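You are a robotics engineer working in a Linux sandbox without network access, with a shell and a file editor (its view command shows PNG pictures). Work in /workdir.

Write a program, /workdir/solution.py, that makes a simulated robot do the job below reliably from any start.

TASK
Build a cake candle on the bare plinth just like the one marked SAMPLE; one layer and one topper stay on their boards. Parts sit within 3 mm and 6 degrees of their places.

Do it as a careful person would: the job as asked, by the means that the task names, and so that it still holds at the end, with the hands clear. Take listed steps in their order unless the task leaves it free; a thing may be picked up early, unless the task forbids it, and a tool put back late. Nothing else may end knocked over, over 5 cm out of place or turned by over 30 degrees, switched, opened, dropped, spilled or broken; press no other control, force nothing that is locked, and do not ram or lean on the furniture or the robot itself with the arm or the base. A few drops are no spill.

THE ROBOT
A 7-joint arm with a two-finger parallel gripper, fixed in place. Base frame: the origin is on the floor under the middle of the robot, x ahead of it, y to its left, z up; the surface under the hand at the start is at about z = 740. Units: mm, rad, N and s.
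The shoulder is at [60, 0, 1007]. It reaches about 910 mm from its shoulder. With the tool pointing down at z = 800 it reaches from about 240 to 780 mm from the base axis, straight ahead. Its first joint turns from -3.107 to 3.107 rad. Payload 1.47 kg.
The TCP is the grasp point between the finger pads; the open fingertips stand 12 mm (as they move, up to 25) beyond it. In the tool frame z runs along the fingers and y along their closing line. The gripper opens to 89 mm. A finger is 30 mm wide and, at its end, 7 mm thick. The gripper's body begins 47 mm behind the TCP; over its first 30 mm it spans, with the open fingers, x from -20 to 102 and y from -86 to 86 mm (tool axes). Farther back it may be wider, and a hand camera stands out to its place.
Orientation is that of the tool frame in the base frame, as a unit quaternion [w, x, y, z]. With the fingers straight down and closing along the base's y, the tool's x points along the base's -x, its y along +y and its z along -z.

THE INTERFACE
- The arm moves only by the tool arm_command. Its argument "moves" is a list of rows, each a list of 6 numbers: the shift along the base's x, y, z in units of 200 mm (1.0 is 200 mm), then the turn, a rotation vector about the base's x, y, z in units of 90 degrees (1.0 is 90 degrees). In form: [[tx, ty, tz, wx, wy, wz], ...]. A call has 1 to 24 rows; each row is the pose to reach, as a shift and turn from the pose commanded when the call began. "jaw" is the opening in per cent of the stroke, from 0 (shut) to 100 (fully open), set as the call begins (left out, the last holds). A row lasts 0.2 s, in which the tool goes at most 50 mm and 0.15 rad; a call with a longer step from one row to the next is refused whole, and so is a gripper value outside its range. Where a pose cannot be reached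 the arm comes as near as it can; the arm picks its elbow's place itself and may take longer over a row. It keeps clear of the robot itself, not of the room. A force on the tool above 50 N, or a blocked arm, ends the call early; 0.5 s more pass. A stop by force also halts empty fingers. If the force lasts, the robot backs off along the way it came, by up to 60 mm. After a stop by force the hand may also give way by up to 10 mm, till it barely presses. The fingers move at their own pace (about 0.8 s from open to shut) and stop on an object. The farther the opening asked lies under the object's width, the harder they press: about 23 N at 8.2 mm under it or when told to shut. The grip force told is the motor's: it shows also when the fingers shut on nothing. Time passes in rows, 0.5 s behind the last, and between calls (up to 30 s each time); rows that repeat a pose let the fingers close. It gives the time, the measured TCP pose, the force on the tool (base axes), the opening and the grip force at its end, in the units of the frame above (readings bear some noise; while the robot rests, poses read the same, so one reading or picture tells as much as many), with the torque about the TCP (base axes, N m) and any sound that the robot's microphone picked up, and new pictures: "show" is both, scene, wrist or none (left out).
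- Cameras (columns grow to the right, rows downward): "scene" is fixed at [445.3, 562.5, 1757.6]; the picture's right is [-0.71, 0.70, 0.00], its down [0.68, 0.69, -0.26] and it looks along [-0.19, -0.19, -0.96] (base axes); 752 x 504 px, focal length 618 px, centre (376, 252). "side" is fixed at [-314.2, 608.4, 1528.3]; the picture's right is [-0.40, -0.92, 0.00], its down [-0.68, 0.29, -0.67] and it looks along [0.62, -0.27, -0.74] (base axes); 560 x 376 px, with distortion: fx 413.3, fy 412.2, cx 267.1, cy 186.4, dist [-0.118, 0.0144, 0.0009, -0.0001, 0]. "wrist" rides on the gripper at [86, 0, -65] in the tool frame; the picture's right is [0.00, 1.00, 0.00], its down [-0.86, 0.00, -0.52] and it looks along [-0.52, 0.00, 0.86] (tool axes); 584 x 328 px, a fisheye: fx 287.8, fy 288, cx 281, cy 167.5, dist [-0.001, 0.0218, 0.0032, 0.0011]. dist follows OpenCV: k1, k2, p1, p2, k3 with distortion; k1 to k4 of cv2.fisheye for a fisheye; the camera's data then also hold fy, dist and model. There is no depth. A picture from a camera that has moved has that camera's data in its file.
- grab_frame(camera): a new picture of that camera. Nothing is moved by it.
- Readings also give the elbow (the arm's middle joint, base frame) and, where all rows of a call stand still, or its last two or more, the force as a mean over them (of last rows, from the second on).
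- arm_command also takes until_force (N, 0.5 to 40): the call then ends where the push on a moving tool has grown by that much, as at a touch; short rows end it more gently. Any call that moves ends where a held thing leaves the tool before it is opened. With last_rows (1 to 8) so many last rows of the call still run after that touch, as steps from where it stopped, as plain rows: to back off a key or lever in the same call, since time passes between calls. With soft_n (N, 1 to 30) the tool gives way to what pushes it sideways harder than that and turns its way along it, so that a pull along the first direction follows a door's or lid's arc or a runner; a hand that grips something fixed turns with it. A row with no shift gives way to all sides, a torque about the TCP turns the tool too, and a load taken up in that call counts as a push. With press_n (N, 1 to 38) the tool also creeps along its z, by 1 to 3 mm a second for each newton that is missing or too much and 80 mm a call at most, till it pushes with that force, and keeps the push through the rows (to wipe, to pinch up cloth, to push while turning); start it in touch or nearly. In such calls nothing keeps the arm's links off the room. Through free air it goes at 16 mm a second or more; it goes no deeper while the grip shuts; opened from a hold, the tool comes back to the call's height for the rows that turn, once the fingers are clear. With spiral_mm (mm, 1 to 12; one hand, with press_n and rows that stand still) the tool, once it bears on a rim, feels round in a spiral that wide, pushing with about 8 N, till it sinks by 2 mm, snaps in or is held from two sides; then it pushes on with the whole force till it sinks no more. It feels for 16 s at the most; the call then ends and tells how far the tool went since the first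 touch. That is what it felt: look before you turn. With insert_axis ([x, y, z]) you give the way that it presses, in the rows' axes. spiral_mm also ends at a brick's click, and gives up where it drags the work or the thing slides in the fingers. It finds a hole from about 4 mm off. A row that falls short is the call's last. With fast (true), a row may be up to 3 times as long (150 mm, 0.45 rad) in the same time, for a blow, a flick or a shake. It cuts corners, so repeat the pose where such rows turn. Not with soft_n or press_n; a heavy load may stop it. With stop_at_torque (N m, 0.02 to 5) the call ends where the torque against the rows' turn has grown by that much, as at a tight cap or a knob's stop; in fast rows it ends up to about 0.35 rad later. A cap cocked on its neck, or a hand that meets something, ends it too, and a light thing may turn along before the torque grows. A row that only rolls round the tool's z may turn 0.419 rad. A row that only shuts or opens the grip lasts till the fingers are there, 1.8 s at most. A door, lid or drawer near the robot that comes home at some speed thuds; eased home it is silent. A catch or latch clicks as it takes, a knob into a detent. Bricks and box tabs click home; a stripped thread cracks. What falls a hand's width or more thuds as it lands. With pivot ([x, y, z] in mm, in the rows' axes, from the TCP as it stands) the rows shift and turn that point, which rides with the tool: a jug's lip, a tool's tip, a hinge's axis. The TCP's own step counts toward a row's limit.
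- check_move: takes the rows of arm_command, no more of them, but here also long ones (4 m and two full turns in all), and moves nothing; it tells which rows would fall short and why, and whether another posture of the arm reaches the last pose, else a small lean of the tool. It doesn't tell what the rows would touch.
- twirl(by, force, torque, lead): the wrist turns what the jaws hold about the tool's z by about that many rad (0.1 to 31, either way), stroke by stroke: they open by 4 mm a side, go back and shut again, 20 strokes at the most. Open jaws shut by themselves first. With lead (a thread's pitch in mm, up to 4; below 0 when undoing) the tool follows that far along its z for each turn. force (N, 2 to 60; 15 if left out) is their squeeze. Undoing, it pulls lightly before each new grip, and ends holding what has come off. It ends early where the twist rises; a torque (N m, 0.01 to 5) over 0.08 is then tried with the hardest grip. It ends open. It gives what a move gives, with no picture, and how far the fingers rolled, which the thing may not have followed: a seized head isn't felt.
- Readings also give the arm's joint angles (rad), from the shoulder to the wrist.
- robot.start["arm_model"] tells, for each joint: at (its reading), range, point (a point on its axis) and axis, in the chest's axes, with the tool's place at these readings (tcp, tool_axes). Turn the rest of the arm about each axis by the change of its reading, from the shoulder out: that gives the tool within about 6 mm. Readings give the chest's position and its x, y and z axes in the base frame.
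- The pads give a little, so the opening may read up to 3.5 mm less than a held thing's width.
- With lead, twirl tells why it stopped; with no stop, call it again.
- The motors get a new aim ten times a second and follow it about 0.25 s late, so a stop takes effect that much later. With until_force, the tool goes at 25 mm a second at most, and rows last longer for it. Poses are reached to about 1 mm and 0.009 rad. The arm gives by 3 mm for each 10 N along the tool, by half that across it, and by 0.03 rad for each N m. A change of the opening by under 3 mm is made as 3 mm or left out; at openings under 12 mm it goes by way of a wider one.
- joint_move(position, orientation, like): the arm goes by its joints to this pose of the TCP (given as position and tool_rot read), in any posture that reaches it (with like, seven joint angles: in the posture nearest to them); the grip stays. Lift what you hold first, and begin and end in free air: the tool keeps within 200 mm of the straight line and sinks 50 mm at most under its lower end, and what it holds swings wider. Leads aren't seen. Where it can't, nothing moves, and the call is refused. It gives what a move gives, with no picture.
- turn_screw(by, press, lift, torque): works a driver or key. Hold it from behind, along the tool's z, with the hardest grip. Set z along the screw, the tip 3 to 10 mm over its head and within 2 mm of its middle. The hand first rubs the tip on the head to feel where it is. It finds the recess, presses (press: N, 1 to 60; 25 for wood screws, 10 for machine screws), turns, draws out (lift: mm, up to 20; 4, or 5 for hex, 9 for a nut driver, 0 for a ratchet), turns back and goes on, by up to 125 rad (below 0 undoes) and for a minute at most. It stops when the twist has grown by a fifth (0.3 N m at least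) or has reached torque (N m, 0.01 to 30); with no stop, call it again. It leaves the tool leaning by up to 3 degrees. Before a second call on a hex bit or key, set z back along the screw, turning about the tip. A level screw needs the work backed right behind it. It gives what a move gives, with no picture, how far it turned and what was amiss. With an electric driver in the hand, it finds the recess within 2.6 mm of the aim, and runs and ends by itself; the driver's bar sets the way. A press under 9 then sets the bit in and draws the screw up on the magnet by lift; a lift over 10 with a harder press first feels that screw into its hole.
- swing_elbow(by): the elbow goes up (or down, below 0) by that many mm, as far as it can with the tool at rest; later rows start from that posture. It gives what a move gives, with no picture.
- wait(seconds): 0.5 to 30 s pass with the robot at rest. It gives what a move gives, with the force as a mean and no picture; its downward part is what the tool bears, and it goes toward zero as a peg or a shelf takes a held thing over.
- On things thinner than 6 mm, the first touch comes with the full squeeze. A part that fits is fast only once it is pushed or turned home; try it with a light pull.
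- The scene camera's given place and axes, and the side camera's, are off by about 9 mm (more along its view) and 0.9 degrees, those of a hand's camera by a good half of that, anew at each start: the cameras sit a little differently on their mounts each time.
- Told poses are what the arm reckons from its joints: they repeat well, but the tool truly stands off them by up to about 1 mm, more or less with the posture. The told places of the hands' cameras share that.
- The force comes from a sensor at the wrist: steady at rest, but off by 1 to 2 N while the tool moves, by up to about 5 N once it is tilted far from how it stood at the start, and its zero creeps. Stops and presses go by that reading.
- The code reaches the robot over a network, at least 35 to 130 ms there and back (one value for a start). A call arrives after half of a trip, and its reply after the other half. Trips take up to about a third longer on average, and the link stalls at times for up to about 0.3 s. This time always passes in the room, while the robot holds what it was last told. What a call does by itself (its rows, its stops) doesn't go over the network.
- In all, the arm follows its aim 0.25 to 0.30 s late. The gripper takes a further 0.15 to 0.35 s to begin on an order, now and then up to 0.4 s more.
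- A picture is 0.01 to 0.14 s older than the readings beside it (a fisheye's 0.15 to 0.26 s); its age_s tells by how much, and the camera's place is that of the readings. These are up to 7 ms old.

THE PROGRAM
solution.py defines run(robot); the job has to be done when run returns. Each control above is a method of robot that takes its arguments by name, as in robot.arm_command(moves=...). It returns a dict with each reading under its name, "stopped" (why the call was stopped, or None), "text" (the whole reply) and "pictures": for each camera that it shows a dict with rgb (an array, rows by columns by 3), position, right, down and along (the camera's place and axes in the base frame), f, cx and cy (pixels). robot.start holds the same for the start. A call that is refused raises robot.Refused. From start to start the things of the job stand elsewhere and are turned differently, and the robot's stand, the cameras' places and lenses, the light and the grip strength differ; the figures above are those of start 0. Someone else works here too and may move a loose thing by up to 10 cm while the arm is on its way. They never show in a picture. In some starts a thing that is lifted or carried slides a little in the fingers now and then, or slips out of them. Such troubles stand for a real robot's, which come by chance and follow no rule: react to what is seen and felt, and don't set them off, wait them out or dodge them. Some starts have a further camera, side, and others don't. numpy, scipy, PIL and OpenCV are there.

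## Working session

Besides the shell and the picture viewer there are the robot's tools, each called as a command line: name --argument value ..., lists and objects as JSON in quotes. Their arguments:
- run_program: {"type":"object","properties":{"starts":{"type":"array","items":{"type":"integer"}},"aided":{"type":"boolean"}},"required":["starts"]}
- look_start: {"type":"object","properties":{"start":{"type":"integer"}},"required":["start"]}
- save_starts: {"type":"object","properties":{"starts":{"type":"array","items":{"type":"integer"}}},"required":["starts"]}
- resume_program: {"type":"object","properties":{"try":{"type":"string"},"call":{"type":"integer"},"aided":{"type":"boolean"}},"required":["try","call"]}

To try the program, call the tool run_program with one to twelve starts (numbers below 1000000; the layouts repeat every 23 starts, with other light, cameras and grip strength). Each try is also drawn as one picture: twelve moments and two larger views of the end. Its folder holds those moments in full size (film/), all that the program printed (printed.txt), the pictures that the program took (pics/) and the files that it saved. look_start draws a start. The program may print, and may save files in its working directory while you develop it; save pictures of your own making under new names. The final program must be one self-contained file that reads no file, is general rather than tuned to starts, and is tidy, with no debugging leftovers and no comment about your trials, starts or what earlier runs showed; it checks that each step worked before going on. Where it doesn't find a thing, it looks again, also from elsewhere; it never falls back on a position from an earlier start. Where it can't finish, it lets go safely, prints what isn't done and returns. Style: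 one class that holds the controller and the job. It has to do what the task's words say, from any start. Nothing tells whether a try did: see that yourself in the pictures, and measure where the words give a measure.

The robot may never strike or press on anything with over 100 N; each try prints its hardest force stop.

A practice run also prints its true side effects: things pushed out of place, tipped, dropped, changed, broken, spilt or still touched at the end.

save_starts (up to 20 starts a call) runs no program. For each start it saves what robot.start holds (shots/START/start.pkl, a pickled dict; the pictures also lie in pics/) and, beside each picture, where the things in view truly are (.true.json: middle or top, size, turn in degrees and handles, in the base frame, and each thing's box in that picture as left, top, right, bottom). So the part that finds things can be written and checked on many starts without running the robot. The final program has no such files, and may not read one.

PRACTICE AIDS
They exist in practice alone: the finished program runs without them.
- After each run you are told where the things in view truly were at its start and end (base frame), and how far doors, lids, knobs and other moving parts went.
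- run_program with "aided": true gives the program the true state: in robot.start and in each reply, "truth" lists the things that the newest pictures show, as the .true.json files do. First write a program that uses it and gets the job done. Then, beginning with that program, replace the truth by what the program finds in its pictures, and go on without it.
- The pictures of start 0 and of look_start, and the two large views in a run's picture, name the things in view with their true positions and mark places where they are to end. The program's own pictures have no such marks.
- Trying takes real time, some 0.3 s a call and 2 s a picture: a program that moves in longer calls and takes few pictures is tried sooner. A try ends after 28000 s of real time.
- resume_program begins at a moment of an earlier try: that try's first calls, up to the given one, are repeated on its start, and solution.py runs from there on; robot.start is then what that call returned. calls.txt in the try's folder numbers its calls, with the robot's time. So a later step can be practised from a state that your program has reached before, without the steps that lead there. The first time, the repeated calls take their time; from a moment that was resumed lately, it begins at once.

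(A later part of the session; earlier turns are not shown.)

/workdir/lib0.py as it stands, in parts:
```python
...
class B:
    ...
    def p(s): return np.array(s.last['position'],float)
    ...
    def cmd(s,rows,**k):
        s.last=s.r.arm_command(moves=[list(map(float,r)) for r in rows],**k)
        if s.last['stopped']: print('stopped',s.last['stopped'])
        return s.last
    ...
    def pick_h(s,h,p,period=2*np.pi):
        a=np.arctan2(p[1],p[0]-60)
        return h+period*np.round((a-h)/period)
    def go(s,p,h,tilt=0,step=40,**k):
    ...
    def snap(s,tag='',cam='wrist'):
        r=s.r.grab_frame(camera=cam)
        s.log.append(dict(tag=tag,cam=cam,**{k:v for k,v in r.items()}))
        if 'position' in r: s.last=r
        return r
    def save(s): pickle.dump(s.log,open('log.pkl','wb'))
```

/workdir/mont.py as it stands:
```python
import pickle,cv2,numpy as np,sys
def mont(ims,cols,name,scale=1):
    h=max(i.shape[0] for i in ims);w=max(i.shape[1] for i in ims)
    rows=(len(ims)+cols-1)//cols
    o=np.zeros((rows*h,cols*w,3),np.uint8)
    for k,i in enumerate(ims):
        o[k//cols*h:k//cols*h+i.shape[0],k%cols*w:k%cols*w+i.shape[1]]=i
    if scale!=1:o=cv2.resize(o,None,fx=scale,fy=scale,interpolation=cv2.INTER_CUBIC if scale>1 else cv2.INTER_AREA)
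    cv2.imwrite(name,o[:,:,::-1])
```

```bash
cd /workdir; ls runs/004_start0 runs/004_start0/pics | head -80; cat > sh.py <<'E'
import sys,glob,pickle
from mont import *
def show(run,idx,cols=2,scale=1.5,out='v/a.png',crop=None):
    L=pickle.load(open(glob.glob(f'runs/{run}*/**/log.pkl',recursive=True)[0],'rb'))
    ims=[]
    for i in idx:
        e=L[i]; im=e['pictures'][e['cam']]['rgb'].copy()
        if crop: im=im[crop[1]:crop[3],crop[0]:crop[2]].copy()
        cv2.putText(im,f"{i} {e['tag']}",(3,12),0,0.4,(255,0,0),1); ims.append(im)
    mont(ims,cols,out,scale)
    return L
E
python3 -c "
from sh import *
L=show('004',range(1,9),2,1.5);print(len(L))"
```

```text
runs/004_start0:
calls.txt
film
film.png
log.pkl
pics
printed.txt
solution.py

runs/004_start0/pics:
000_scene.json
000_scene.png
000_side.json
000_side.png
000_wrist.json
000_wrist.png
001_wrist.json
001_wrist.png
006_wrist.json
006_wrist.png
009_wrist.json
009_wrist.png
011_wrist.json
011_wrist.png
014_wrist.json
014_wrist.png
016_wrist.json
016_wrist.png
019_wrist.json
019_wrist.png
021_wrist.json
021_wrist.png
023_wrist.json
023_wrist.png
027_wrist.json
027_wrist.png
030_wrist.json
030_wrist.png
032_wrist.json
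032_wrist.png
035_wrist.json
035_wrist.png
038_wrist.json
038_wrist.png
040_wrist.json
040_wrist.png
044_wrist.json
044_wrist.png
046_wrist.json
046_wrist.png
048_wrist.json
048_wrist.png
052_wrist.json
052_wrist.png
054_wrist.json
054_wrist.png
056_wrist.json
056_wrist.png
060_wrist.json
060_wrist.png
062_wrist.json
062_wrist.png
064_wrist.json
064_wrist.png
068_wrist.json
068_wrist.png
070_wrist.json
070_wrist.png
072_wrist.json
072_wrist.png
076_wrist.json
076_wrist.png
078_wrist.json
078_wrist.png
080_wrist.json
080_wrist.png
30
```

View /workdir/v/a.png

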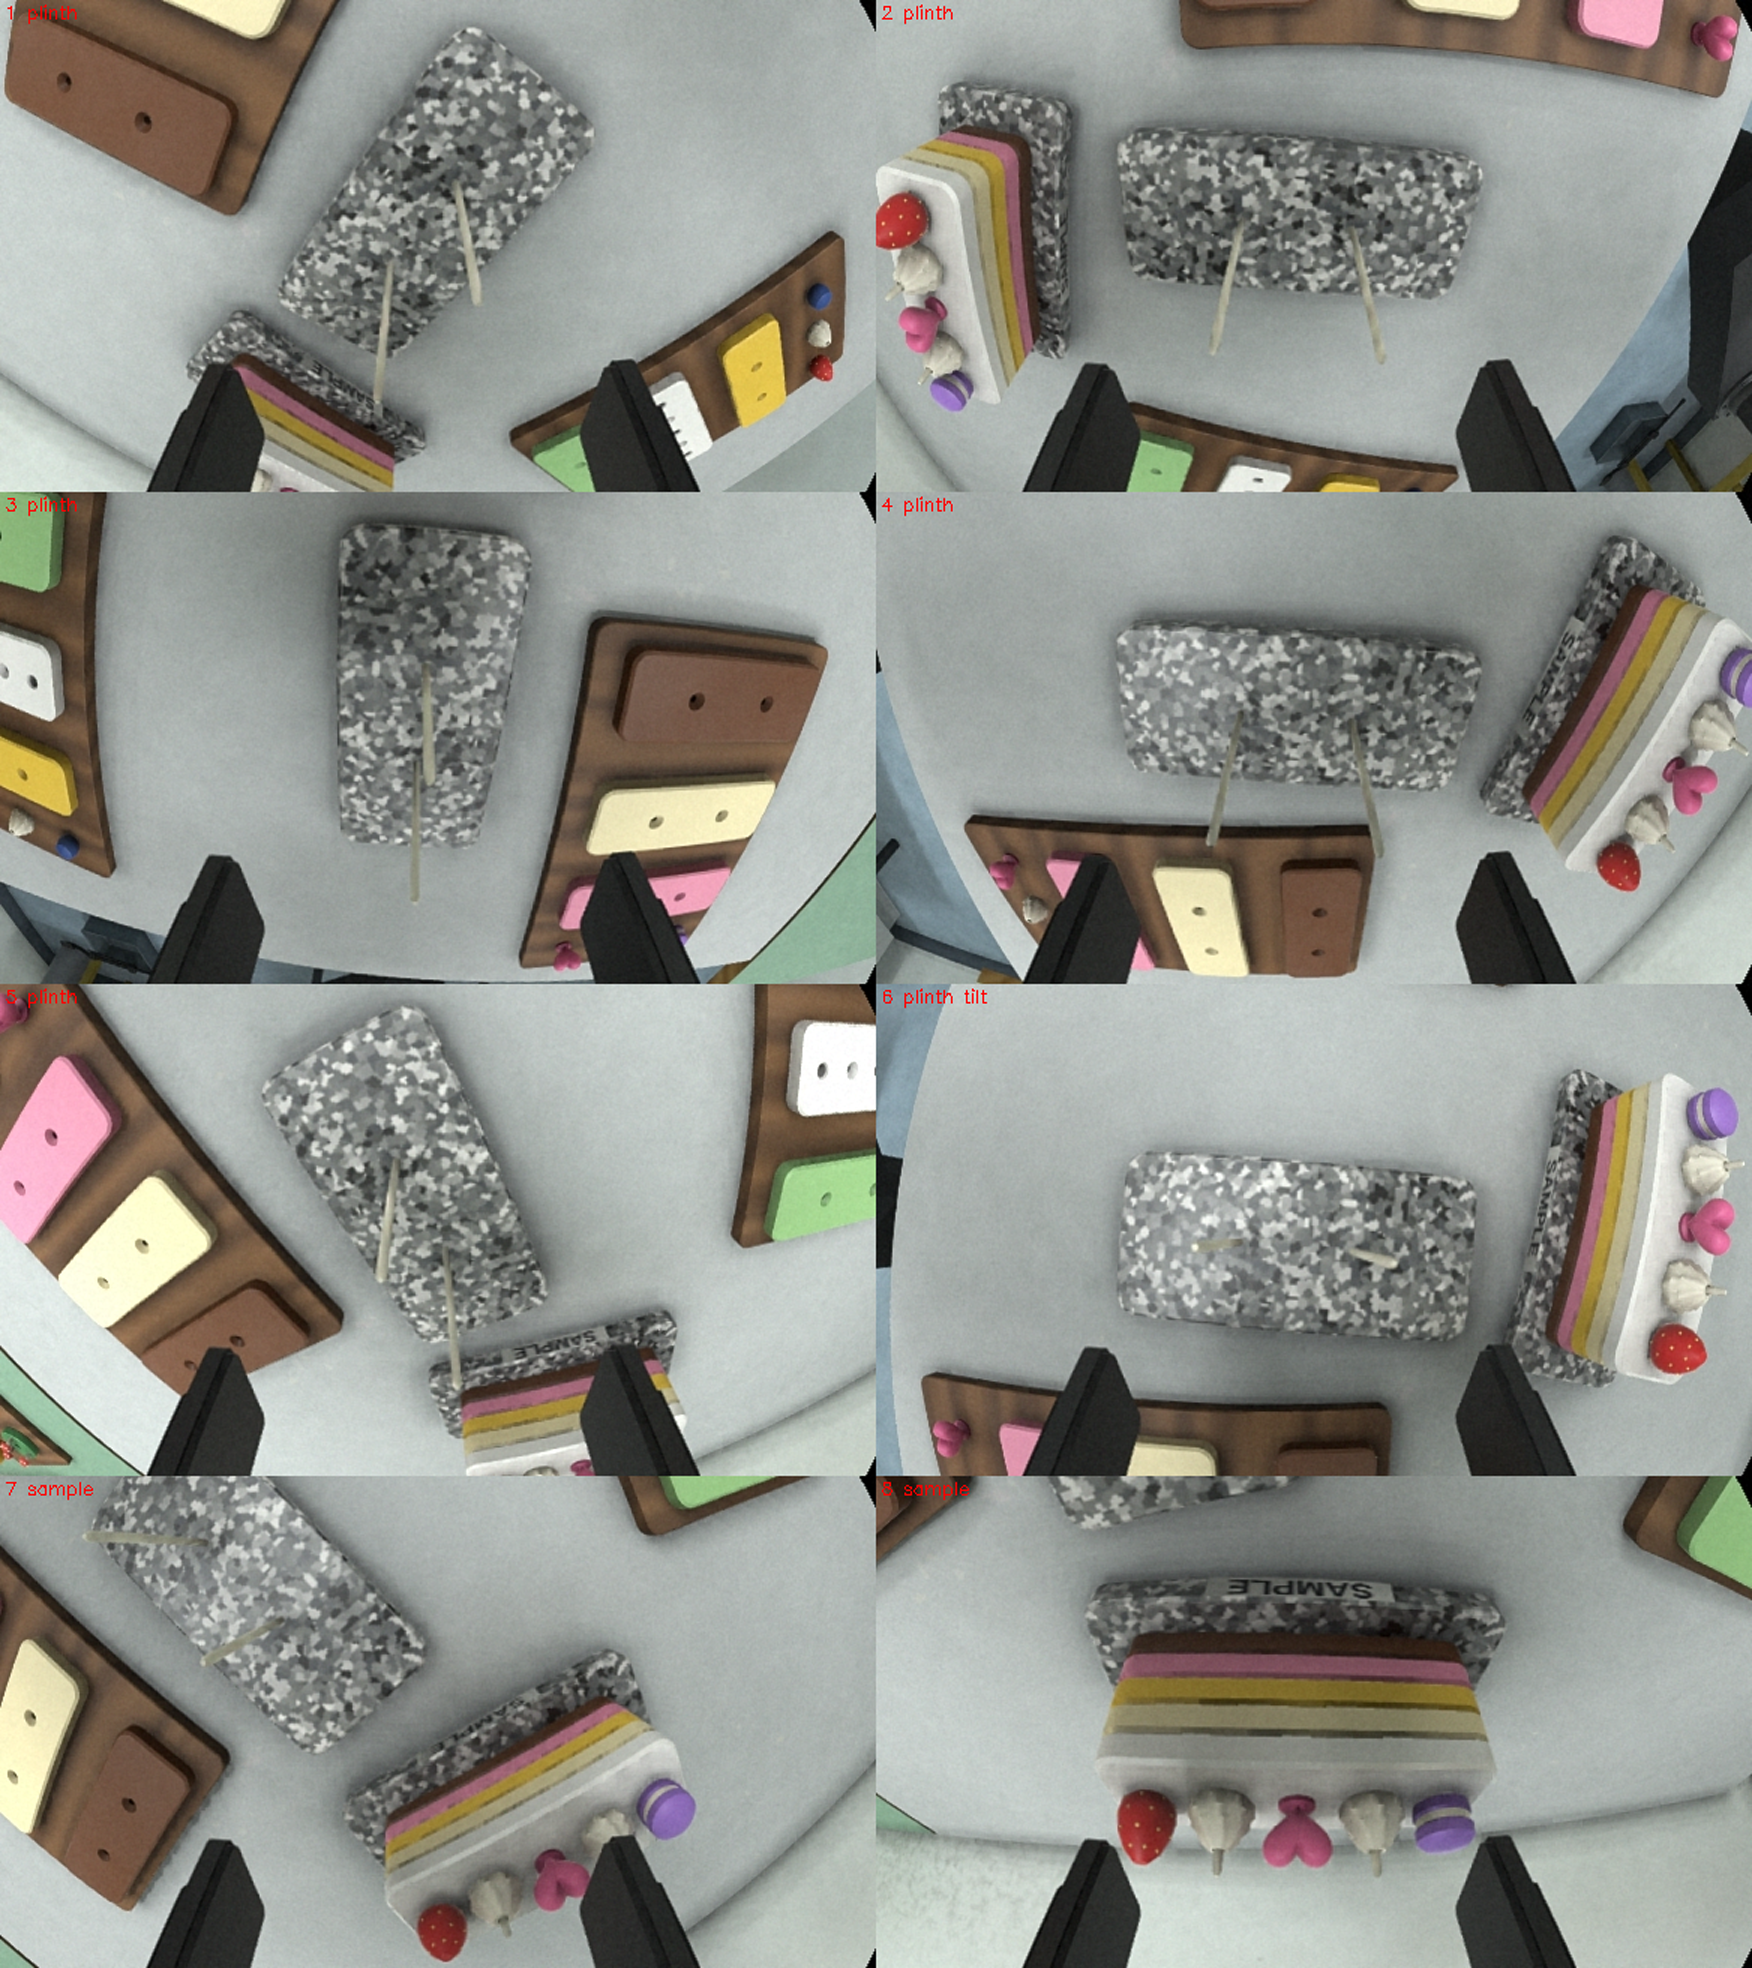

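```bash
cd /workdir; python3 -c "
from sh import *
L=show('004',[9,10,11,14,16,17,22,23,26],3,1.2,crop=(110,0,470,328));print(len(L))"
```

```text
30
```

View /workdir/v/a.png

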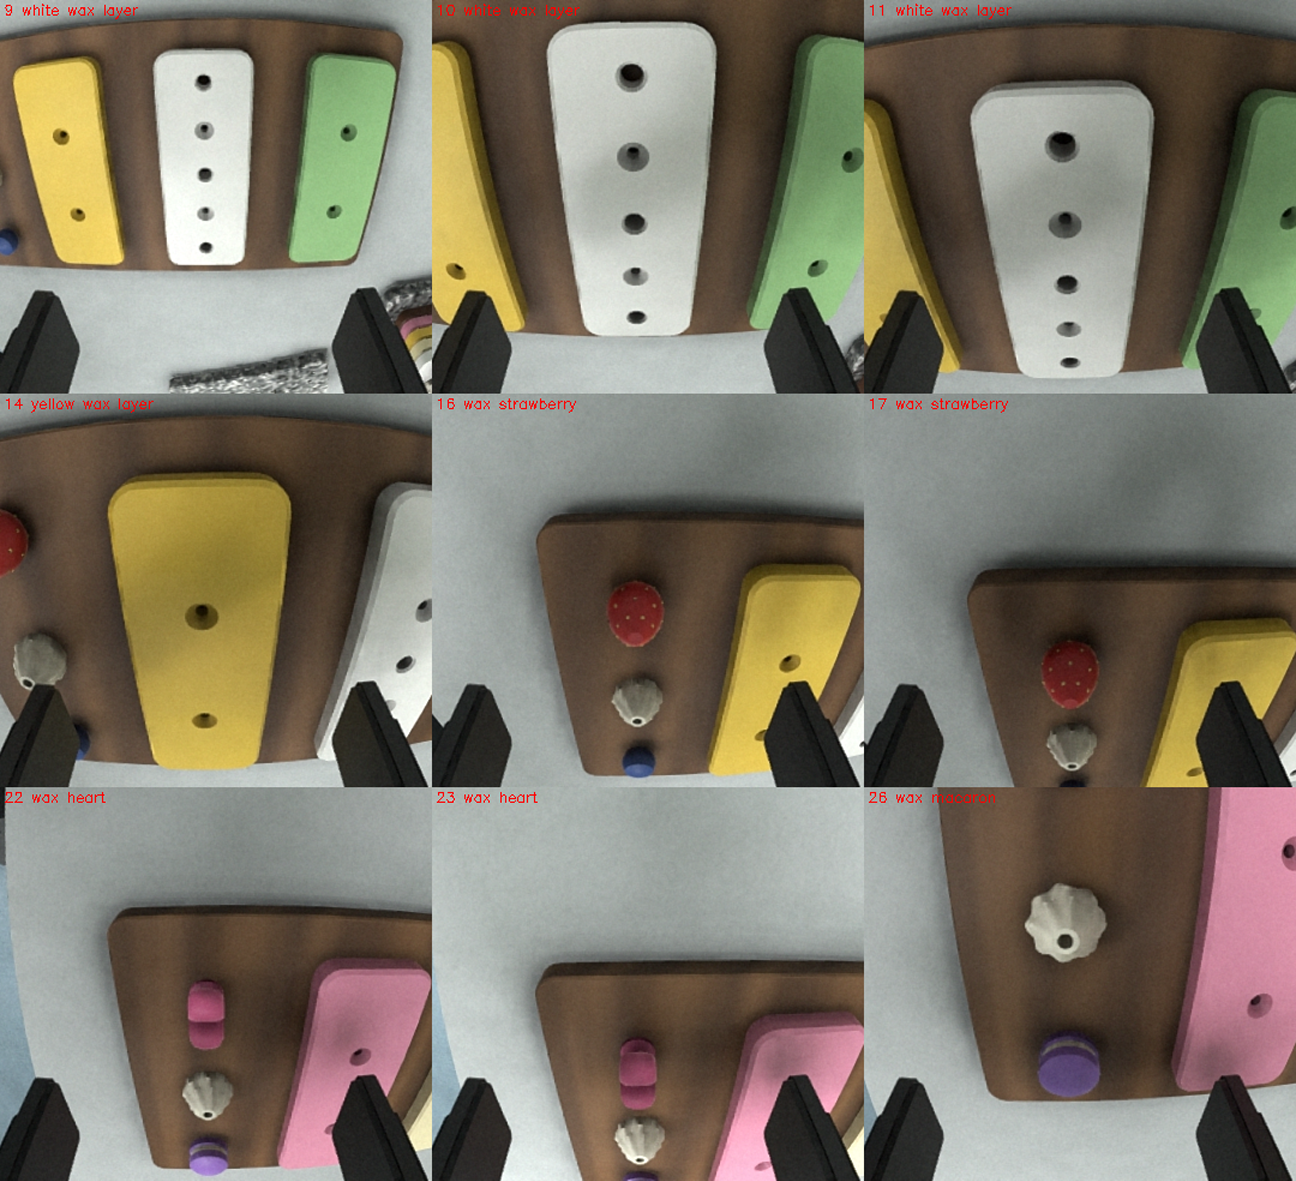

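```bash
cd /workdir; cat > geo.py <<'E'
import numpy as np, cv2, pickle, glob
from scipy.spatial.transform import Rotation as Rot
def qmat(q): return Rot.from_quat([q[1],q[2],q[3],q[0]]).as_matrix()
def loadlog(run): return pickle.load(open(glob.glob(f'runs/{run}*/log.pkl')[0],'rb'))
def camR(p):
    M=np.array([p['right'],p['down'],p['along']],float).T
    u,_,v=np.linalg.svd(M); return u@v
def proj(p,P,R=None,t=None):
    R=camR(p) if R is None else R; t=p['position'] if t is None else t
    c=(np.asarray(P,float)-t)@R
    if p.get('model')=='fisheye':
        r=np.hypot(c[...,0],c[...,1])+1e-12; th=np.arctan2(r,c[...,2]); k=p['dist']; t2=th*th
        d=th*(1+t2*(k[0]+t2*(k[1]+t2*(k[2]+t2*k[3]))))/r
        x,y=c[...,0]*d,c[...,1]*d
    else:
        x,y=c[...,0]/c[...,2],c[...,1]/c[...,2]
        if 'dist' in p:
            k1,k2,p1,p2,k3=p['dist']; r2=x*x+y*y; g=1+r2*(k1+r2*(k2+r2*k3))
            x,y=x*g+2*p1*x*y+p2*(r2+2*x*x),y*g+p1*(r2+2*y*y)+2*p2*x*y
    return np.stack([x*p['f']+p['cx'],y*p.get('fy',p['f'])+p['cy']],-1)
def rect(p,c,yaw,z,w,h,res,R=None,t=None):
    u=(np.arange(int(w/res))-(int(w/res)-1)/2)*res; v=(np.arange(int(h/res))-(int(h/res)-1)/2)*res
    U,V=np.meshgrid(u,v); cs,sn=np.cos(yaw),np.sin(yaw)
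    P=np.stack([c[0]+U*cs+V*sn,c[1]+U*sn-V*cs,0*U+z],-1)
    q=proj(p,P,R,t).astype(np.float32)
    return cv2.remap(p['rgb'],q[...,0],q[...,1],cv2.INTER_CUBIC)
E
python3 -c "
from geo import *
for s in range(10):
    d=pickle.load(open(f'shots/{s}/start.pkl','rb'));p=d['pictures']['wrist']
    R=qmat(d['tool_rot'])
    print(s,np.round(R.T@(p['position']-d['position']),1),np.round(Rot.from_matrix(R.T@camR(p)).as_rotvec(degrees=True),2),p['f'],p['fy'],p['cx'],p['cy'],p['dist'])
L=loadlog('004')
print(L[3]['text'],L[3]['taken'],L[3]['pictures']['wrist'].keys(),L[3]['pictures']['wrist']['position'],L[3]['pictures']['wrist']['right'])
"; head -30 runs/004_start0/calls.txt | cut -c1-200; cat runs/004_start0/pics/009_wrist.json
```

```text
0 [ 86.7  -0.6 -64. ] [-24.46 -24.3   87.57] 287.8 288.0 281.0 167.5 [-0.001   0.0218  0.0032  0.0011]
1 [ 85.6  -0.6 -64.2] [-24.4  -24.36  87.53] 287.8 288.0 281.0 167.5 [-0.001   0.0218  0.0032  0.0011]
2 [ 86.3   0.5 -63.9] [-24.37 -24.39  87.52] 287.8 288.0 281.0 167.5 [-0.001   0.0218  0.0032  0.0011]
3 [ 85.6  -0.6 -64.2] [-24.46 -24.43  87.56] 287.8 288.0 281.0 167.5 [-0.001   0.0218  0.0032  0.0011]
4 [ 86.5   0.7 -64. ] [-24.38 -24.46  87.54] 287.8 288.0 281.0 167.5 [-0.001   0.0218  0.0032  0.0011]
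5 [ 86.1  -0.7 -64.1] [-24.47 -24.49  87.58] 287.8 288.0 281.0 167.5 [-0.001   0.0218  0.0032  0.0011]
6 [ 85.5   0.4 -64.1] [-24.43 -24.45  87.61] 287.8 288.0 281.0 167.5 [-0.001   0.0218  0.0032  0.0011]
7 [ 85.7   0.1 -64. ] [-24.45 -24.32  87.7 ] 287.8 288.0 281.0 167.5 [-0.001   0.0218  0.0032  0.0011]
8 [ 85.6   0.7 -64.3] [-24.41 -24.32  87.64] 287.8 288.0 281.0 167.5 [-0.001   0.0218  0.0032  0.0011]
9 [ 85.8   0.  -64. ] [-24.56 -24.41  87.59] 287.8 288.0 281.0 167.5 [-0.001   0.0218  0.0032  0.0011]
taken  dict_keys(['position', 'right', 'down', 'along', 'f', 'cx', 'cy', 'fy', 'dist', 'model', 'age_s', 'rgb']) [460.3 555.5 943.5] [ 0.8119 -0.5839 -0.0012]
1 0.1 s grab_frame
2 4.2 s arm_command
3 8.3 s arm_command
4 10.6 s arm_command
5 10.7 s grab_frame
6 13.4 s arm_command
7 13.5 s grab_frame
8 17.1 s arm_command
9 17.2 s grab_frame
10 20.7 s arm_command
11 20.8 s grab_frame
12 23.5 s arm_command
13 23.6 s grab_frame
14 26.5 s arm_command
15 26.6 s grab_frame
16 28.9 s arm_command
17 29.0 s grab_frame
18 31.3 s arm_command
19 31.4 s grab_frame
20 33.0 s arm_command
21 36.7 s arm_command
22 36.8 s grab_frame
23 38.3 s arm_command
24 38.4 s grab_frame
25 39.7 s arm_command
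26 39.8 s grab_frame
27 41.5 s arm_command
28 43.2 s arm_command
29 43.3 s grab_frame
30 44.8 s arm_command
{"position": [480.8, 425.1, 943.3], "right": [-0.5852, -0.8109, -0.0007], "down": [-0.6943, 0.5005, 0.5171], "along": [-0.4189, 0.3031, -0.8559], "f": 287.8, "cx": 281.0, "cy": 167.5, "fy": 288.0, "dist": [-0.001, 0.0218, 0.0032, 0.0011], "model": "fisheye", "age_s": 0.207}
```

```bash
cd /workdir; python3 - <<'E'
s=open('lib0.py').read()
s=s.replace("s.log.append(dict(tag=tag,cam=cam,**{k:v for k,v in r.items()}))","s.log.append(dict(tag=tag,cam=cam,st={k:v for k,v in s.last.items() if k!='pictures'},**{k:v for k,v in r.items()}))")
s+='''    def rep(s,tag=''):
        l=s.last; print(tag,'t',l['time'],'p',l['position'],'F',l['contact_force'],'M',l['moment'],'w',l['gripper_width'],l['grasp_force'],l['stopped'])
    def jaw(s,mm,n=4):
        return s.cmd([[0]*6]*n,jaw=float(np.clip(mm/0.89,0,100)))
    def dz(s,dz,step=5,**k):
        n=int(min(24,np.ceil(abs(dz)/step)))
        return s.cmd([[0,0,dz*(i+1)/n/200,0,0,0] for i in range(n)],**k)
    def fine(s,p,h,tilt=0):
        s.go(p,h,tilt)
        if np.linalg.norm(s.p-p)>0.4: s.go(p,h,tilt)
def tip(w): return 12-42.04+np.sqrt(55**2-(35.465-(89-w)/2)**2)
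'''
open('lib0.py','w').write(s)
E
cat lib0.py > solution.py; cat >> solution.py <<'E'
def run(robot):
    b=B(robot)
    T={t['name']:t for t in robot.start['truth']}
    SW=[t for t in robot.start['truth'] if t['name']=='cream swirl']
    pl=T['cake plinth']; pc=np.array(pl['centre']); ph=b.pick_h(np.radians(pl['yaw']),pc,np.pi)
    u=np.array([np.cos(ph),np.sin(ph),0])
    def tru(n):
        for t in b.snap('truth',cam='scene')['truth']:
            if t['name'] in n: print('   ',t['name'],t['centre'],t['yaw'],t['tilt'],t['foot_top_z'])
    for i,n in enumerate(['brown','pink','yellow','cream','white']):
        n+=' wax layer'
        t=T[n]; c=np.array(t['centre']); h=b.pick_h(np.radians(t['yaw']),c,np.pi)
        b.go([c[0],c[1],890],h,jaw=74)
        b.go([c[0],c[1],800],h); b.snap(n+' above')
        zg=754+tip(50)
        b.fine([c[0],c[1],zg],h); b.rep('at')
        b.jaw(40); b.rep('grip'); b.snap(n+' grip')
        b.go([c[0],c[1],890],h); b.rep('lift'); b.snap(n+' lifted')
        b.go([pc[0],pc[1],890],ph); 
        b.fine([pc[0],pc[1],zg-752+848],ph); b.rep('over'); b.snap(n+' over'); 
        if i==0: b.snap('side',cam='side')
        for k in range(8):
            b.dz(-15,3,until_force=8); b.rep('down')
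            if k==0: b.snap(n+' threaded')
            if b.last['stopped']: break
        print(b.last['text'])
        b.snap(n+' down')
        if i==0: b.snap('side',cam='side')
        b.jaw(62); b.rep('open')
        b.go([b.p[0],b.p[1],890],ph); b.snap(n+' after')
        tru([n,'cake plinth'])
    for t,off,w,zt in [(T['wax heart'],0,13,757),(T['wax strawberry'],52,21,755),(T['wax macaron'],-52,22,755),(SW[0],26,22,753.5),(SW[1],-26,22,753.5)]:
        n=t['name'];c=np.array(t['centre']); h=b.pick_h(np.radians(t['yaw']),c,np.pi)
        b.go([c[0],c[1],890],h,jaw=45)
        b.go([c[0],c[1],805],h); b.snap(n+' above')
        zg=zt+tip(w)
        b.fine([c[0],c[1],zg],h); b.rep(n+' at')
        b.jaw(0,5); b.rep('grip'); b.snap(n+' grip')
        b.dz(15,3); b.rep('pulled')
        b.go([c[0],c[1],890],h); b.rep('lift'); b.snap(n+' lifted')
        q=pc+u*off
        b.go([q[0],q[1],890],ph); 
        z0=848 if 'swirl' in n else 826
        b.fine([q[0],q[1],zg-752+z0],ph); b.rep('over'); b.snap(n+' over'); 
        for k in range(8):
            b.dz(-6,2,until_force=6); b.rep('down')
            if b.last['stopped']: break
        print(b.last['text'])
        b.snap(n+' down')
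        b.jaw(34); b.rep('open')
        b.go([b.p[0],b.p[1],890],ph); b.snap(n+' after')
        tru([n,'cake plinth'])
    b.save()
E
```

```text
(no output)
```

run_program --starts '[3]' --aided true

```text
start 3: the program ran to its end; ended at 310 s after 249 calls; force stops 0; side effects: none; picture: runs/005_start3/film.png
truly, at the start (base frame, mm): cake plinth middle [477.0, 354.0, 791.0], turned -13.0 degrees; brown wax layer middle [657.0, 234.0, 758.0], turned -44.0 degrees; pink wax layer middle [545.0, 119.0, 758.0], turned -44.0 degrees; yellow wax layer middle [275.0, 501.0, 758.0], turned -45.0 degrees; cream wax layer middle [601.0, 176.0, 758.0], turned -44.0 degrees; white wax layer middle [332.0, 558.0, 758.0], turned -45.0 degrees; cream swirl middle [229.0, 455.0, 761.0], turned -45.0 degrees; cream swirl middle [500.0, 71.0, 761.0], turned -44.0 degrees; wax macaron middle [537.0, 35.0, 756.0], turned -44.0 degrees; wax heart middle [462.0, 107.0, 759.0], turned -44.0 degrees; wax strawberry middle [192.0, 491.0, 759.0], turned -45.0 degrees; wax blueberry middle [265.0, 418.0, 756.0], turned -45.0 degrees; macaron layer board middle [577.0, 152.0, 751.0], turned -44.0 degrees; strawberry layer board middle [308.0, 534.0, 751.0], turned -45.0 degrees; sample cake candle middle [606.0, 502.0, 791.0], turned -81.0 degrees
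truly, at the end (base frame, mm): cake plinth middle [478.0, 354.0, 791.0], turned -13.0 degrees; brown wax layer middle [478.0, 354.0, 762.0], turned -13.0 degrees; pink wax layer middle [478.0, 354.0, 774.0], turned -13.0 degrees; yellow wax layer middle [478.0, 354.0, 786.0], turned 167.0 degrees; cream wax layer middle [478.0, 354.0, 798.0], turned -13.0 degrees; white wax layer middle [477.0, 354.0, 810.0], turned 167.0 degrees; cream swirl middle [503.0, 348.0, 825.0], turned 168.0 degrees; cream swirl middle [452.0, 359.0, 825.0], turned -12.0 degrees; wax macaron middle [427.0, 366.0, 820.0], turned -13.0 degrees; wax heart middle [477.0, 354.0, 823.0], turned -13.0 degrees; wax strawberry middle [528.0, 342.0, 823.0], turned 166.0 degrees; wax blueberry middle [265.0, 418.0, 756.0], turned -45.0 degrees; sample cake candle middle [606.0, 502.0, 791.0], turned -81.0 degrees; strawberry layer board middle [308.0, 534.0, 751.0], turned -45.0 degrees; macaron layer board middle [577.0, 152.0, 751.0], turned -44.0 degrees; green wax layer middle [389.0, 614.0, 758.0], turned -45.0 degrees
None
    cake plinth [478.0, 354.0, 791.0] -13.0 0 [740.0, 843.0]
    cream swirl [502.0, 348.0, 825.0] 168.0 0 [816.0, 834.0]
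    cream swirl [500.0, 71.0, 761.0] -44.0 0 [752.0, 770.0]
cream swirl at t 286.4 p [500.2, 70.5, 778.5] F [-0.3, -0.2, -0.1] M [0.01, -0.04, 0.01] w 40.0 0.2 None
grip t 288.4 p [500.2, 70.6, 778.5] F [-0.1, -0.4, -0.2] M [0.04, -0.03, 0.02] w 22.1 28.0 None
pulled t 290.2 p [500.0, 70.5, 793.3] F [-0.3, -0.5, -0.5] M [0.06, -0.05, 0.01] w 22.1 28.2 None
lift t 291.9 p [500.3, 70.8, 890.3] F [0.0, -0.6, -0.3] M [0.07, 0.01, 0.02] w 22.1 27.5 None
over t 297.2 p [451.8, 359.2, 875.2] F [-0.2, -0.5, -0.4] M [0.06, -0.03, 0.01] w 22.1 28.0 None
down t 298.5 p [451.4, 359.7, 868.5] F [0.1, -0.3, 0.3] M [0.04, 0.03, 0.02] w 22.1 27.8 None
down t 299.8 p [452.4, 359.5, 863.5] F [2.5, 0.2, 0.3] M [0.08, -0.06, 0.02] w 22.1 27.2 None
down t 301.0 p [452.3, 359.7, 857.8] F [3.1, -0.1, 1.1] M [0.02, -0.05, 0.02] w 22.1 27.8 None
down t 302.3 p [452.4, 359.8, 851.5] F [2.7, -0.6, 1.0] M [0.05, -0.12, 0.02] w 22.1 27.7 None
down t 303.6 p [452.5, 359.5, 845.5] F [2.9, 0.4, 1.2] M [0.02, -0.07, 0.02] w 22.1 28.0 None
down t 304.8 p [452.3, 359.7, 842.3] F [1.5, -1.2, 5.5] M [-0.01, 0.0, 0.01] w 22.1 27.8 None
stopped stopped in row 3: the force on the tool changed by as much as was asked; the commanded pose now lies on the row's line, as far along as the tool got
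down t 306.1 p [452.3, 359.7, 842.4] F [1.1, -0.8, 1.1] M [0.01, -0.05, 0.02] w 22.1 27.7 stopped in row 3: the force on the tool changed by as much as was asked; the commanded pose now lies on the row's line, as far along as the tool got
time: 306.1
position: [452.3, 359.7, 842.4]
tool_rot: [-0.002, 0.994, -0.113, 0.001]
contact_force: [1.1, -0.8, 1.1]
moment: [0.01, -0.05, 0.02]
gripper_width: 22.1
grasp_force: 27.7
joint angles: [0.951, 0.363, -0.227, 1.96, 0.11, 0.827, 0.892]
elbow: [158.0, 116.9, 1263.0]
joints allow a turn about the tool's z of: [2.793, -4.189]
chest position: [-0.0, 0.0, 1007.1]
chest axes: [[1.0, 0.0, 0.0], [0.0, 1.0, 0.0], [0.0, 0.0, 1.0]]
stopped in row 3: the force on the tool changed by as much as was asked; the commanded pose now lies on the row's line, as far along as the tool got
open t 308.1 p [451.5, 359.2, 842.4] F [0.0, -0.3, -0.4] M [0.03, 0.01, 0.03] w 34.0 0.1 None
    cake plinth [478.0, 354.0, 791.0] -13.0 0 [740.0, 843.0]
    cream swirl [503.0, 348.0, 825.0] 168.0 0 [816.0, 834.0]
    cream swirl [452.0, 359.0, 825.0] -12.0 0 [816.0, 834.0]
```

```bash
cd /workdir; grep -v -E "^(time|position|tool_rot|contact_force|moment|gripper_w|grasp_f|joint|elbow|chest|stopped in|stopped stopped)" runs/005_start3/printed.txt | cut -c1-110 | head -150
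```

```text
at t 12.2 p [657.1, 234.3, 775.9] F [-0.3, -0.2, -0.3] M [0.01, -0.03, 0.02] w 66.0 0.1 None
grip t 14.1 p [657.2, 234.2, 775.9] F [-0.2, 0.1, -0.4] M [0.03, -0.04, 0.0] w 49.9 26.2 None
lift t 15.9 p [656.8, 233.7, 890.9] F [-0.2, 0.1, -0.7] M [-0.02, -0.04, 0.02] w 49.9 25.4 None
over t 20.8 p [476.9, 354.4, 872.4] F [-0.4, -0.1, -0.9] M [0.01, -0.05, 0.01] w 49.9 25.7 None
down t 22.7 p [476.8, 354.4, 857.3] F [-0.5, 0.1, -0.6] M [-0.01, -0.06, 0.01] w 49.9 25.8 None
down t 24.5 p [477.1, 353.8, 842.5] F [-0.1, 0.0, -1.2] M [0.0, -0.02, 0.02] w 49.9 26.1 None
down t 26.1 p [476.9, 353.8, 827.4] F [-0.1, -0.2, -1.0] M [0.03, -0.01, 0.0] w 49.9 25.1 None
down t 27.8 p [477.0, 354.0, 812.4] F [-0.1, -0.1, -1.0] M [0.01, 0.0, 0.01] w 49.9 25.5 None
down t 29.5 p [477.1, 353.9, 797.5] F [-0.3, -0.2, -0.4] M [0.03, -0.04, 0.02] w 49.9 25.9 None
down t 30.8 p [477.5, 354.2, 796.5] F [-0.4, -0.3, 0.1] M [0.07, -0.07, 0.01] w 49.9 25.5 stopped in row 4: th
open t 32.9 p [477.4, 354.2, 796.5] F [-0.3, 0.0, -0.2] M [-0.01, -0.04, 0.01] w 62.1 0.1 None
    cake plinth [477.0, 354.0, 791.0] -13.0 0 [740.0, 843.0]
    brown wax layer [477.0, 354.0, 762.0] -13.0 0 [756.0, 768.0]
at t 41.6 p [543.9, 119.4, 777.1] F [-0.3, -0.4, 0.0] M [0.05, -0.04, 0.01] w 66.0 0.1 None
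grip t 43.4 p [544.1, 119.2, 775.9] F [-0.2, -0.1, 0.1] M [-0.01, -0.05, 0.0] w 49.9 24.6 None
lift t 45.2 p [545.3, 118.9, 890.3] F [-0.2, -0.5, -1.0] M [0.05, -0.02, 0.0] w 49.9 25.6 None
over t 50.3 p [476.8, 354.7, 872.7] F [-0.2, -0.4, -0.9] M [0.05, -0.03, 0.01] w 49.9 25.5 None
down t 52.3 p [476.3, 354.8, 857.0] F [-2.0, 0.1, -1.1] M [0.09, -0.03, 0.01] w 49.9 25.4 None
down t 54.1 p [476.7, 354.3, 842.8] F [-1.2, -0.2, -0.4] M [0.05, -0.04, 0.01] w 49.9 25.2 None
down t 55.7 p [476.7, 354.1, 827.4] F [-0.8, 0.1, -0.7] M [-0.02, -0.1, 0.01] w 49.9 25.1 None
down t 57.4 p [476.8, 353.9, 812.5] F [-1.3, -0.3, -0.6] M [0.0, -0.02, 0.01] w 49.9 25.6 None
down t 59.0 p [476.8, 354.3, 797.3] F [-0.8, 0.1, -0.5] M [0.04, -0.03, 0.01] w 49.9 25.3 None
down t 60.3 p [476.7, 354.5, 796.3] F [-1.5, -0.8, 0.6] M [0.04, -0.11, 0.0] w 49.9 25.1 stopped in row 3: the
open t 62.3 p [476.7, 354.5, 796.3] F [-0.5, 0.0, 0.2] M [0.0, -0.07, 0.01] w 62.1 0.0 None
    cake plinth [478.0, 354.0, 791.0] -13.0 0 [740.0, 843.0]
    pink wax layer [478.0, 354.0, 774.0] -13.0 0 [768.0, 780.0]
at t 74.6 p [275.6, 500.4, 777.1] F [-0.8, -0.3, 0.0] M [0.02, -0.11, 0.01] w 66.0 0.1 None
grip t 76.5 p [275.7, 500.4, 777.3] F [-0.5, -0.1, -0.3] M [0.1, -0.01, 0.01] w 49.9 25.1 None
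lift t 78.3 p [274.7, 501.8, 889.6] F [-0.5, -0.1, -1.1] M [0.01, -0.06, 0.02] w 49.9 25.5 None
over t 87.0 p [476.8, 353.9, 872.8] F [-0.7, -0.3, -0.8] M [0.04, -0.09, 0.04] w 49.9 25.0 None
down t 88.8 p [477.2, 353.9, 858.1] F [-0.2, -0.3, -0.9] M [0.03, -0.01, 0.02] w 49.9 25.1 None
down t 90.5 p [476.4, 353.9, 842.7] F [-0.2, -0.5, -1.2] M [0.12, -0.04, 0.02] w 49.9 24.8 None
down t 92.2 p [476.9, 353.9, 827.8] F [-0.3, -0.3, -0.9] M [0.04, -0.04, 0.01] w 49.9 25.3 None
down t 93.9 p [477.5, 353.9, 812.5] F [-0.2, -0.4, -0.8] M [0.06, 0.0, 0.02] w 49.9 25.2 None
down t 95.7 p [477.5, 353.9, 805.4] F [-0.8, -0.5, 1.1] M [0.02, 0.04, 0.02] w 49.9 24.3 stopped in row 5: the
open t 97.6 p [477.5, 353.9, 805.4] F [-0.4, -0.5, 0.1] M [0.06, -0.04, 0.01] w 62.1 0.1 None
    cake plinth [478.0, 354.0, 791.0] -13.0 0 [740.0, 843.0]
    yellow wax layer [478.0, 353.0, 786.0] 167.0 0 [780.0, 792.0]
at t 106.1 p [601.3, 176.6, 777.0] F [-0.3, -0.5, 0.0] M [0.07, -0.05, 0.02] w 66.0 0.0 None
grip t 107.9 p [601.3, 176.6, 777.1] F [-0.3, -0.3, 0.2] M [0.02, -0.08, 0.03] w 49.9 25.4 None
lift t 109.7 p [601.1, 176.1, 889.6] F [-0.2, -0.1, -1.1] M [0.01, -0.01, 0.01] w 49.9 24.7 None
over t 114.6 p [477.0, 353.8, 871.7] F [-0.2, -0.4, -1.0] M [0.05, -0.03, 0.01] w 49.9 25.1 None
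down t 116.4 p [477.3, 354.1, 857.4] F [-0.4, -0.2, -0.7] M [0.03, -0.04, 0.02] w 49.9 24.8 None
down t 118.1 p [477.5, 354.5, 841.9] F [-0.4, -0.4, -0.7] M [0.06, -0.07, 0.02] w 49.9 25.1 None
down t 119.8 p [477.3, 353.9, 826.7] F [-0.1, -0.3, -0.8] M [0.04, -0.05, 0.02] w 49.9 25.4 None
down t 121.5 p [477.8, 354.2, 816.7] F [-1.0, -1.3, 5.7] M [-0.04, -0.1, 0.0] w 49.9 24.4 None
down t 122.7 p [477.8, 354.3, 816.8] F [-1.2, -0.5, 0.7] M [-0.03, -0.1, 0.0] w 49.9 24.9 stopped in row 3: th
open t 124.7 p [477.1, 354.0, 816.9] F [-0.5, -0.1, -0.6] M [0.01, -0.07, 0.02] w 62.1 0.1 None
    cake plinth [478.0, 354.0, 791.0] -13.0 0 [740.0, 843.0]
    cream wax layer [477.0, 354.0, 798.0] -13.0 0 [792.0, 804.0]
at t 136.7 p [332.5, 557.8, 776.6] F [-0.6, -0.7, -0.5] M [0.1, -0.08, 0.02] w 66.0 0.1 None
grip t 138.8 p [332.5, 557.8, 776.6] F [-0.3, -0.4, -0.4] M [0.08, -0.02, 0.01] w 49.9 25.0 None
lift t 140.6 p [331.6, 558.6, 889.9] F [-0.6, -0.8, -0.9] M [0.1, -0.09, 0.02] w 49.9 25.2 None
over t 149.3 p [476.7, 354.6, 872.0] F [-0.2, -0.7, -0.5] M [0.09, -0.02, 0.04] w 49.9 24.8 None
down t 151.1 p [476.4, 354.4, 856.9] F [-0.5, -0.6, -1.1] M [0.09, -0.07, 0.02] w 49.9 24.7 None
down t 152.9 p [476.5, 354.4, 841.8] F [-0.4, -0.6, -0.7] M [0.09, -0.06, 0.03] w 49.9 24.6 None
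down t 154.5 p [476.8, 354.3, 828.6] F [-0.1, -0.7, 1.4] M [0.15, 0.03, 0.03] w 49.9 25.4 None
down t 155.8 p [476.6, 354.2, 828.6] F [-0.5, -0.8, 1.0] M [0.07, -0.05, 0.03] w 49.9 25.4 stopped in row 3: t
open t 157.8 p [476.7, 354.2, 828.6] F [-0.4, -0.4, -0.4] M [0.04, -0.05, 0.02] w 62.1 0.1 None
    cake plinth [478.0, 354.0, 791.0] -13.0 0 [740.0, 843.0]
    white wax layer [477.0, 354.0, 810.0] 167.0 0 [804.0, 816.0]
wax heart at t 166.2 p [462.5, 106.9, 782.4] F [-0.2, -0.7, -0.3] M [0.1, -0.01, 0.02] w 40.5 0.0 None
grip t 168.5 p [462.4, 106.9, 782.4] F [-0.3, -0.8, -0.3] M [0.11, -0.03, 0.02] w 12.0 27.4 None
pulled t 170.2 p [461.9, 107.1, 797.4] F [-0.5, 0.0, -0.3] M [-0.01, -0.06, 0.01] w 12.0 27.8 None
lift t 171.9 p [462.4, 107.3, 890.3] F [0.0, -0.3, -0.3] M [0.04, 0.01, 0.02] w 12.0 27.5 None
over t 177.0 p [476.9, 353.6, 855.8] F [-0.6, -0.6, -0.1] M [0.08, -0.08, 0.01] w 12.0 28.0 None
down t 178.4 p [476.8, 354.0, 850.1] F [-0.5, -0.8, -0.3] M [0.11, -0.07, 0.03] w 12.0 27.8 None
down t 179.7 p [477.2, 354.2, 846.5] F [-0.9, -1.2, 3.3] M [0.08, -0.03, 0.03] w 12.0 27.7 None
down t 181.0 p [477.3, 354.4, 846.6] F [-0.6, -0.7, 0.8] M [0.05, -0.04, 0.03] w 12.0 28.0 stopped in row 3: t
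open t 183.2 p [477.3, 354.4, 846.6] F [-0.2, -0.3, -0.1] M [0.04, -0.03, 0.02] w 34.0 0.0 None
    cake plinth [478.0, 354.0, 791.0] -13.0 0 [740.0, 843.0]
    wax heart [477.0, 354.0, 823.0] -13.0 0 [807.0, 839.0]
wax strawberry at t 194.0 p [192.1, 491.2, 779.9] F [0.1, -0.5, -0.1] M [0.07, 0.0, 0.02] w 40.0 0.1 None
grip t 196.3 p [192.1, 491.1, 779.9] F [0.1, -0.5, -0.1] M [0.06, 0.01, 0.02] w 21.2 28.3 None
pulled t 198.1 p [191.9, 491.5, 795.4] F [-0.2, -0.7, -0.3] M [0.09, -0.04, 0.02] w 21.2 27.7 None
lift t 199.7 p [192.0, 490.9, 889.2] F [-0.2, -0.4, -0.2] M [0.05, -0.03, 0.03] w 21.2 27.9 None
over t 208.5 p [527.3, 342.4, 853.8] F [-0.2, -0.6, -0.2] M [0.08, -0.04, 0.02] w 21.2 27.8 None
down t 209.9 p [527.4, 342.0, 848.0] F [-0.3, -0.5, -0.2] M [0.07, -0.05, 0.02] w 21.2 27.4 None
down t 211.2 p [527.8, 342.6, 843.6] F [-0.5, -0.8, 2.6] M [0.09, -0.02, 0.02] w 21.2 27.7 None
down t 212.5 p [527.9, 342.8, 843.7] F [-0.4, -0.7, 1.3] M [0.09, -0.04, 0.02] w 21.2 27.7 stopped in row 3: t
open t 214.5 p [527.8, 342.8, 843.5] F [-0.1, -0.6, -0.1] M [0.07, -0.02, 0.02] w 34.5 0.0 None
    cake plinth [478.0, 354.0, 791.0] -13.0 0 [740.0, 843.0]
    wax strawberry [528.0, 342.0, 823.0] 167.0 0 [807.0, 840.0]
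wax macaron at t 223.2 p [537.0, 34.8, 779.8] F [-0.2, -0.7, -0.3] M [0.09, -0.03, 0.02] w 40.5 0.1 None
grip t 225.4 p [537.0, 34.9, 779.7] F [-0.2, -0.8, -0.2] M [0.1, -0.03, 0.01] w 22.1 27.6 None
pulled t 227.2 p [537.5, 34.9, 795.3] F [-0.1, -0.6, 0.1] M [0.07, -0.01, 0.0] w 22.1 28.1 None
lift t 228.8 p [536.5, 34.8, 890.2] F [-0.4, -0.5, 0.1] M [0.06, -0.06, 0.02] w 22.1 27.9 None
over t 234.4 p [426.6, 366.0, 854.6] F [-0.2, -0.5, -0.5] M [0.06, -0.04, 0.02] w 22.1 27.7 None
down t 235.7 p [426.4, 366.2, 847.6] F [-0.6, -0.6, -0.2] M [0.07, -0.07, 0.02] w 22.1 27.8 None
down t 237.0 p [427.2, 366.3, 843.6] F [-0.1, -0.4, 2.5] M [0.05, -0.03, 0.02] w 22.1 28.0 None
down t 238.2 p [427.1, 366.2, 843.6] F [-0.7, -0.9, 1.3] M [0.04, -0.04, 0.01] w 22.1 28.1 stopped in row 3: t
open t 240.2 p [427.2, 366.3, 843.6] F [-0.3, -0.5, 0.1] M [0.06, -0.03, 0.02] w 33.6 0.0 None
    cake plinth [478.0, 354.0, 791.0] -13.0 0 [740.0, 843.0]
    wax macaron [427.0, 366.0, 820.0] -13.0 0 [807.0, 834.0]
cream swirl at t 252.3 p [228.5, 455.6, 777.8] F [-0.3, -0.5, -0.1] M [0.06, -0.04, 0.01] w 39.6 0.2 None
grip t 254.6 p [228.4, 455.6, 777.8] F [-0.4, -0.5, -0.2] M [0.06, -0.06, 0.02] w 22.1 27.8 None
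pulled t 256.4 p [228.2, 455.3, 793.5] F [0.2, -0.4, -0.3] M [0.04, 0.02, 0.02] w 22.1 27.9 None
lift t 258.0 p [228.9, 455.0, 889.9] F [-0.3, -0.4, -0.3] M [0.06, -0.04, 0.02] w 22.1 27.8 None
over t 266.9 p [502.2, 348.7, 875.1] F [-0.1, -0.7, -0.3] M [0.09, -0.02, 0.01] w 22.1 27.9 None
down t 268.2 p [502.2, 348.7, 868.7] F [-0.2, -0.2, 0.1] M [0.02, -0.03, 0.02] w 22.1 28.2 None
down t 269.5 p [502.7, 348.7, 862.1] F [0.2, -0.7, 0.2] M [0.07, -0.04, 0.01] w 22.1 28.3 None
down t 270.8 p [502.6, 348.7, 856.8] F [0.2, -0.2, -0.1] M [0.02, -0.03, 0.02] w 22.1 27.7 None
down t 272.0 p [502.9, 348.7, 850.1] F [-0.2, -0.3, -0.3] M [0.02, -0.04, 0.02] w 22.1 27.5 None
down t 273.3 p [502.7, 348.7, 844.4] F [0.1, -0.4, 0.2] M [0.04, -0.03, 0.01] w 22.1 28.2 None
down t 274.5 p [503.2, 348.9, 841.5] F [-1.1, -1.3, 4.4] M [0.01, 0.02, 0.01] w 22.1 28.3 None
down t 275.9 p [503.2, 349.0, 841.3] F [-0.3, -0.6, 1.1] M [0.03, 0.0, 0.02] w 22.1 28.1 stopped in row 3: the
open t 277.8 p [502.1, 348.6, 841.4] F [-0.1, -0.4, -0.1] M [0.04, -0.02, 0.02] w 34.0 0.1 None
    cake plinth [478.0, 354.0, 791.0] -13.0 0 [740.0, 843.0]
    cream swirl [502.0, 348.0, 825.0] 168.0 0 [816.0, 834.0]
    cream swirl [500.0, 71.0, 761.0] -44.0 0 [752.0, 770.0]
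cream swirl at t 286.4 p [500.2, 70.5, 778.5] F [-0.3, -0.2, -0.1] M [0.01, -0.04, 0.01] w 40.0 0.2 None
grip t 288.4 p [500.2, 70.6, 778.5] F [-0.1, -0.4, -0.2] M [0.04, -0.03, 0.02] w 22.1 28.0 None
pulled t 290.2 p [500.0, 70.5, 793.3] F [-0.3, -0.5, -0.5] M [0.06, -0.05, 0.01] w 22.1 28.2 None
lift t 291.9 p [500.3, 70.8, 890.3] F [0.0, -0.6, -0.3] M [0.07, 0.01, 0.02] w 22.1 27.5 None
over t 297.2 p [451.8, 359.2, 875.2] F [-0.2, -0.5, -0.4] M [0.06, -0.03, 0.01] w 22.1 28.0 None
down t 298.5 p [451.4, 359.7, 868.5] F [0.1, -0.3, 0.3] M [0.04, 0.03, 0.02] w 22.1 27.8 None
down t 299.8 p [452.4, 359.5, 863.5] F [2.5, 0.2, 0.3] M [0.08, -0.06, 0.02] w 22.1 27.2 None
down t 301.0 p [452.3, 359.7, 857.8] F [3.1, -0.1, 1.1] M [0.02, -0.05, 0.02] w 22.1 27.8 None
down t 302.3 p [452.4, 359.8, 851.5] F [2.7, -0.6, 1.0] M [0.05, -0.12, 0.02] w 22.1 27.7 None
down t 303.6 p [452.5, 359.5, 845.5] F [2.9, 0.4, 1.2] M [0.02, -0.07, 0.02] w 22.1 28.0 None
down t 304.8 p [452.3, 359.7, 842.3] F [1.5, -1.2, 5.5] M [-0.01, 0.0, 0.01] w 22.1 27.8 None
down t 306.1 p [452.3, 359.7, 842.4] F [1.1, -0.8, 1.1] M [0.01, -0.05, 0.02] w 22.1 27.7 stopped in row 3: th
open t 308.1 p [451.5, 359.2, 842.4] F [0.0, -0.3, -0.4] M [0.03, 0.01, 0.03] w 34.0 0.1 None
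    cake plinth [478.0, 354.0, 791.0] -13.0 0 [740.0, 843.0]
    cream swirl [503.0, 348.0, 825.0] 168.0 0 [816.0, 834.0]
    cream swirl [452.0, 359.0, 825.0] -12.0 0 [816.0, 834.0]
```

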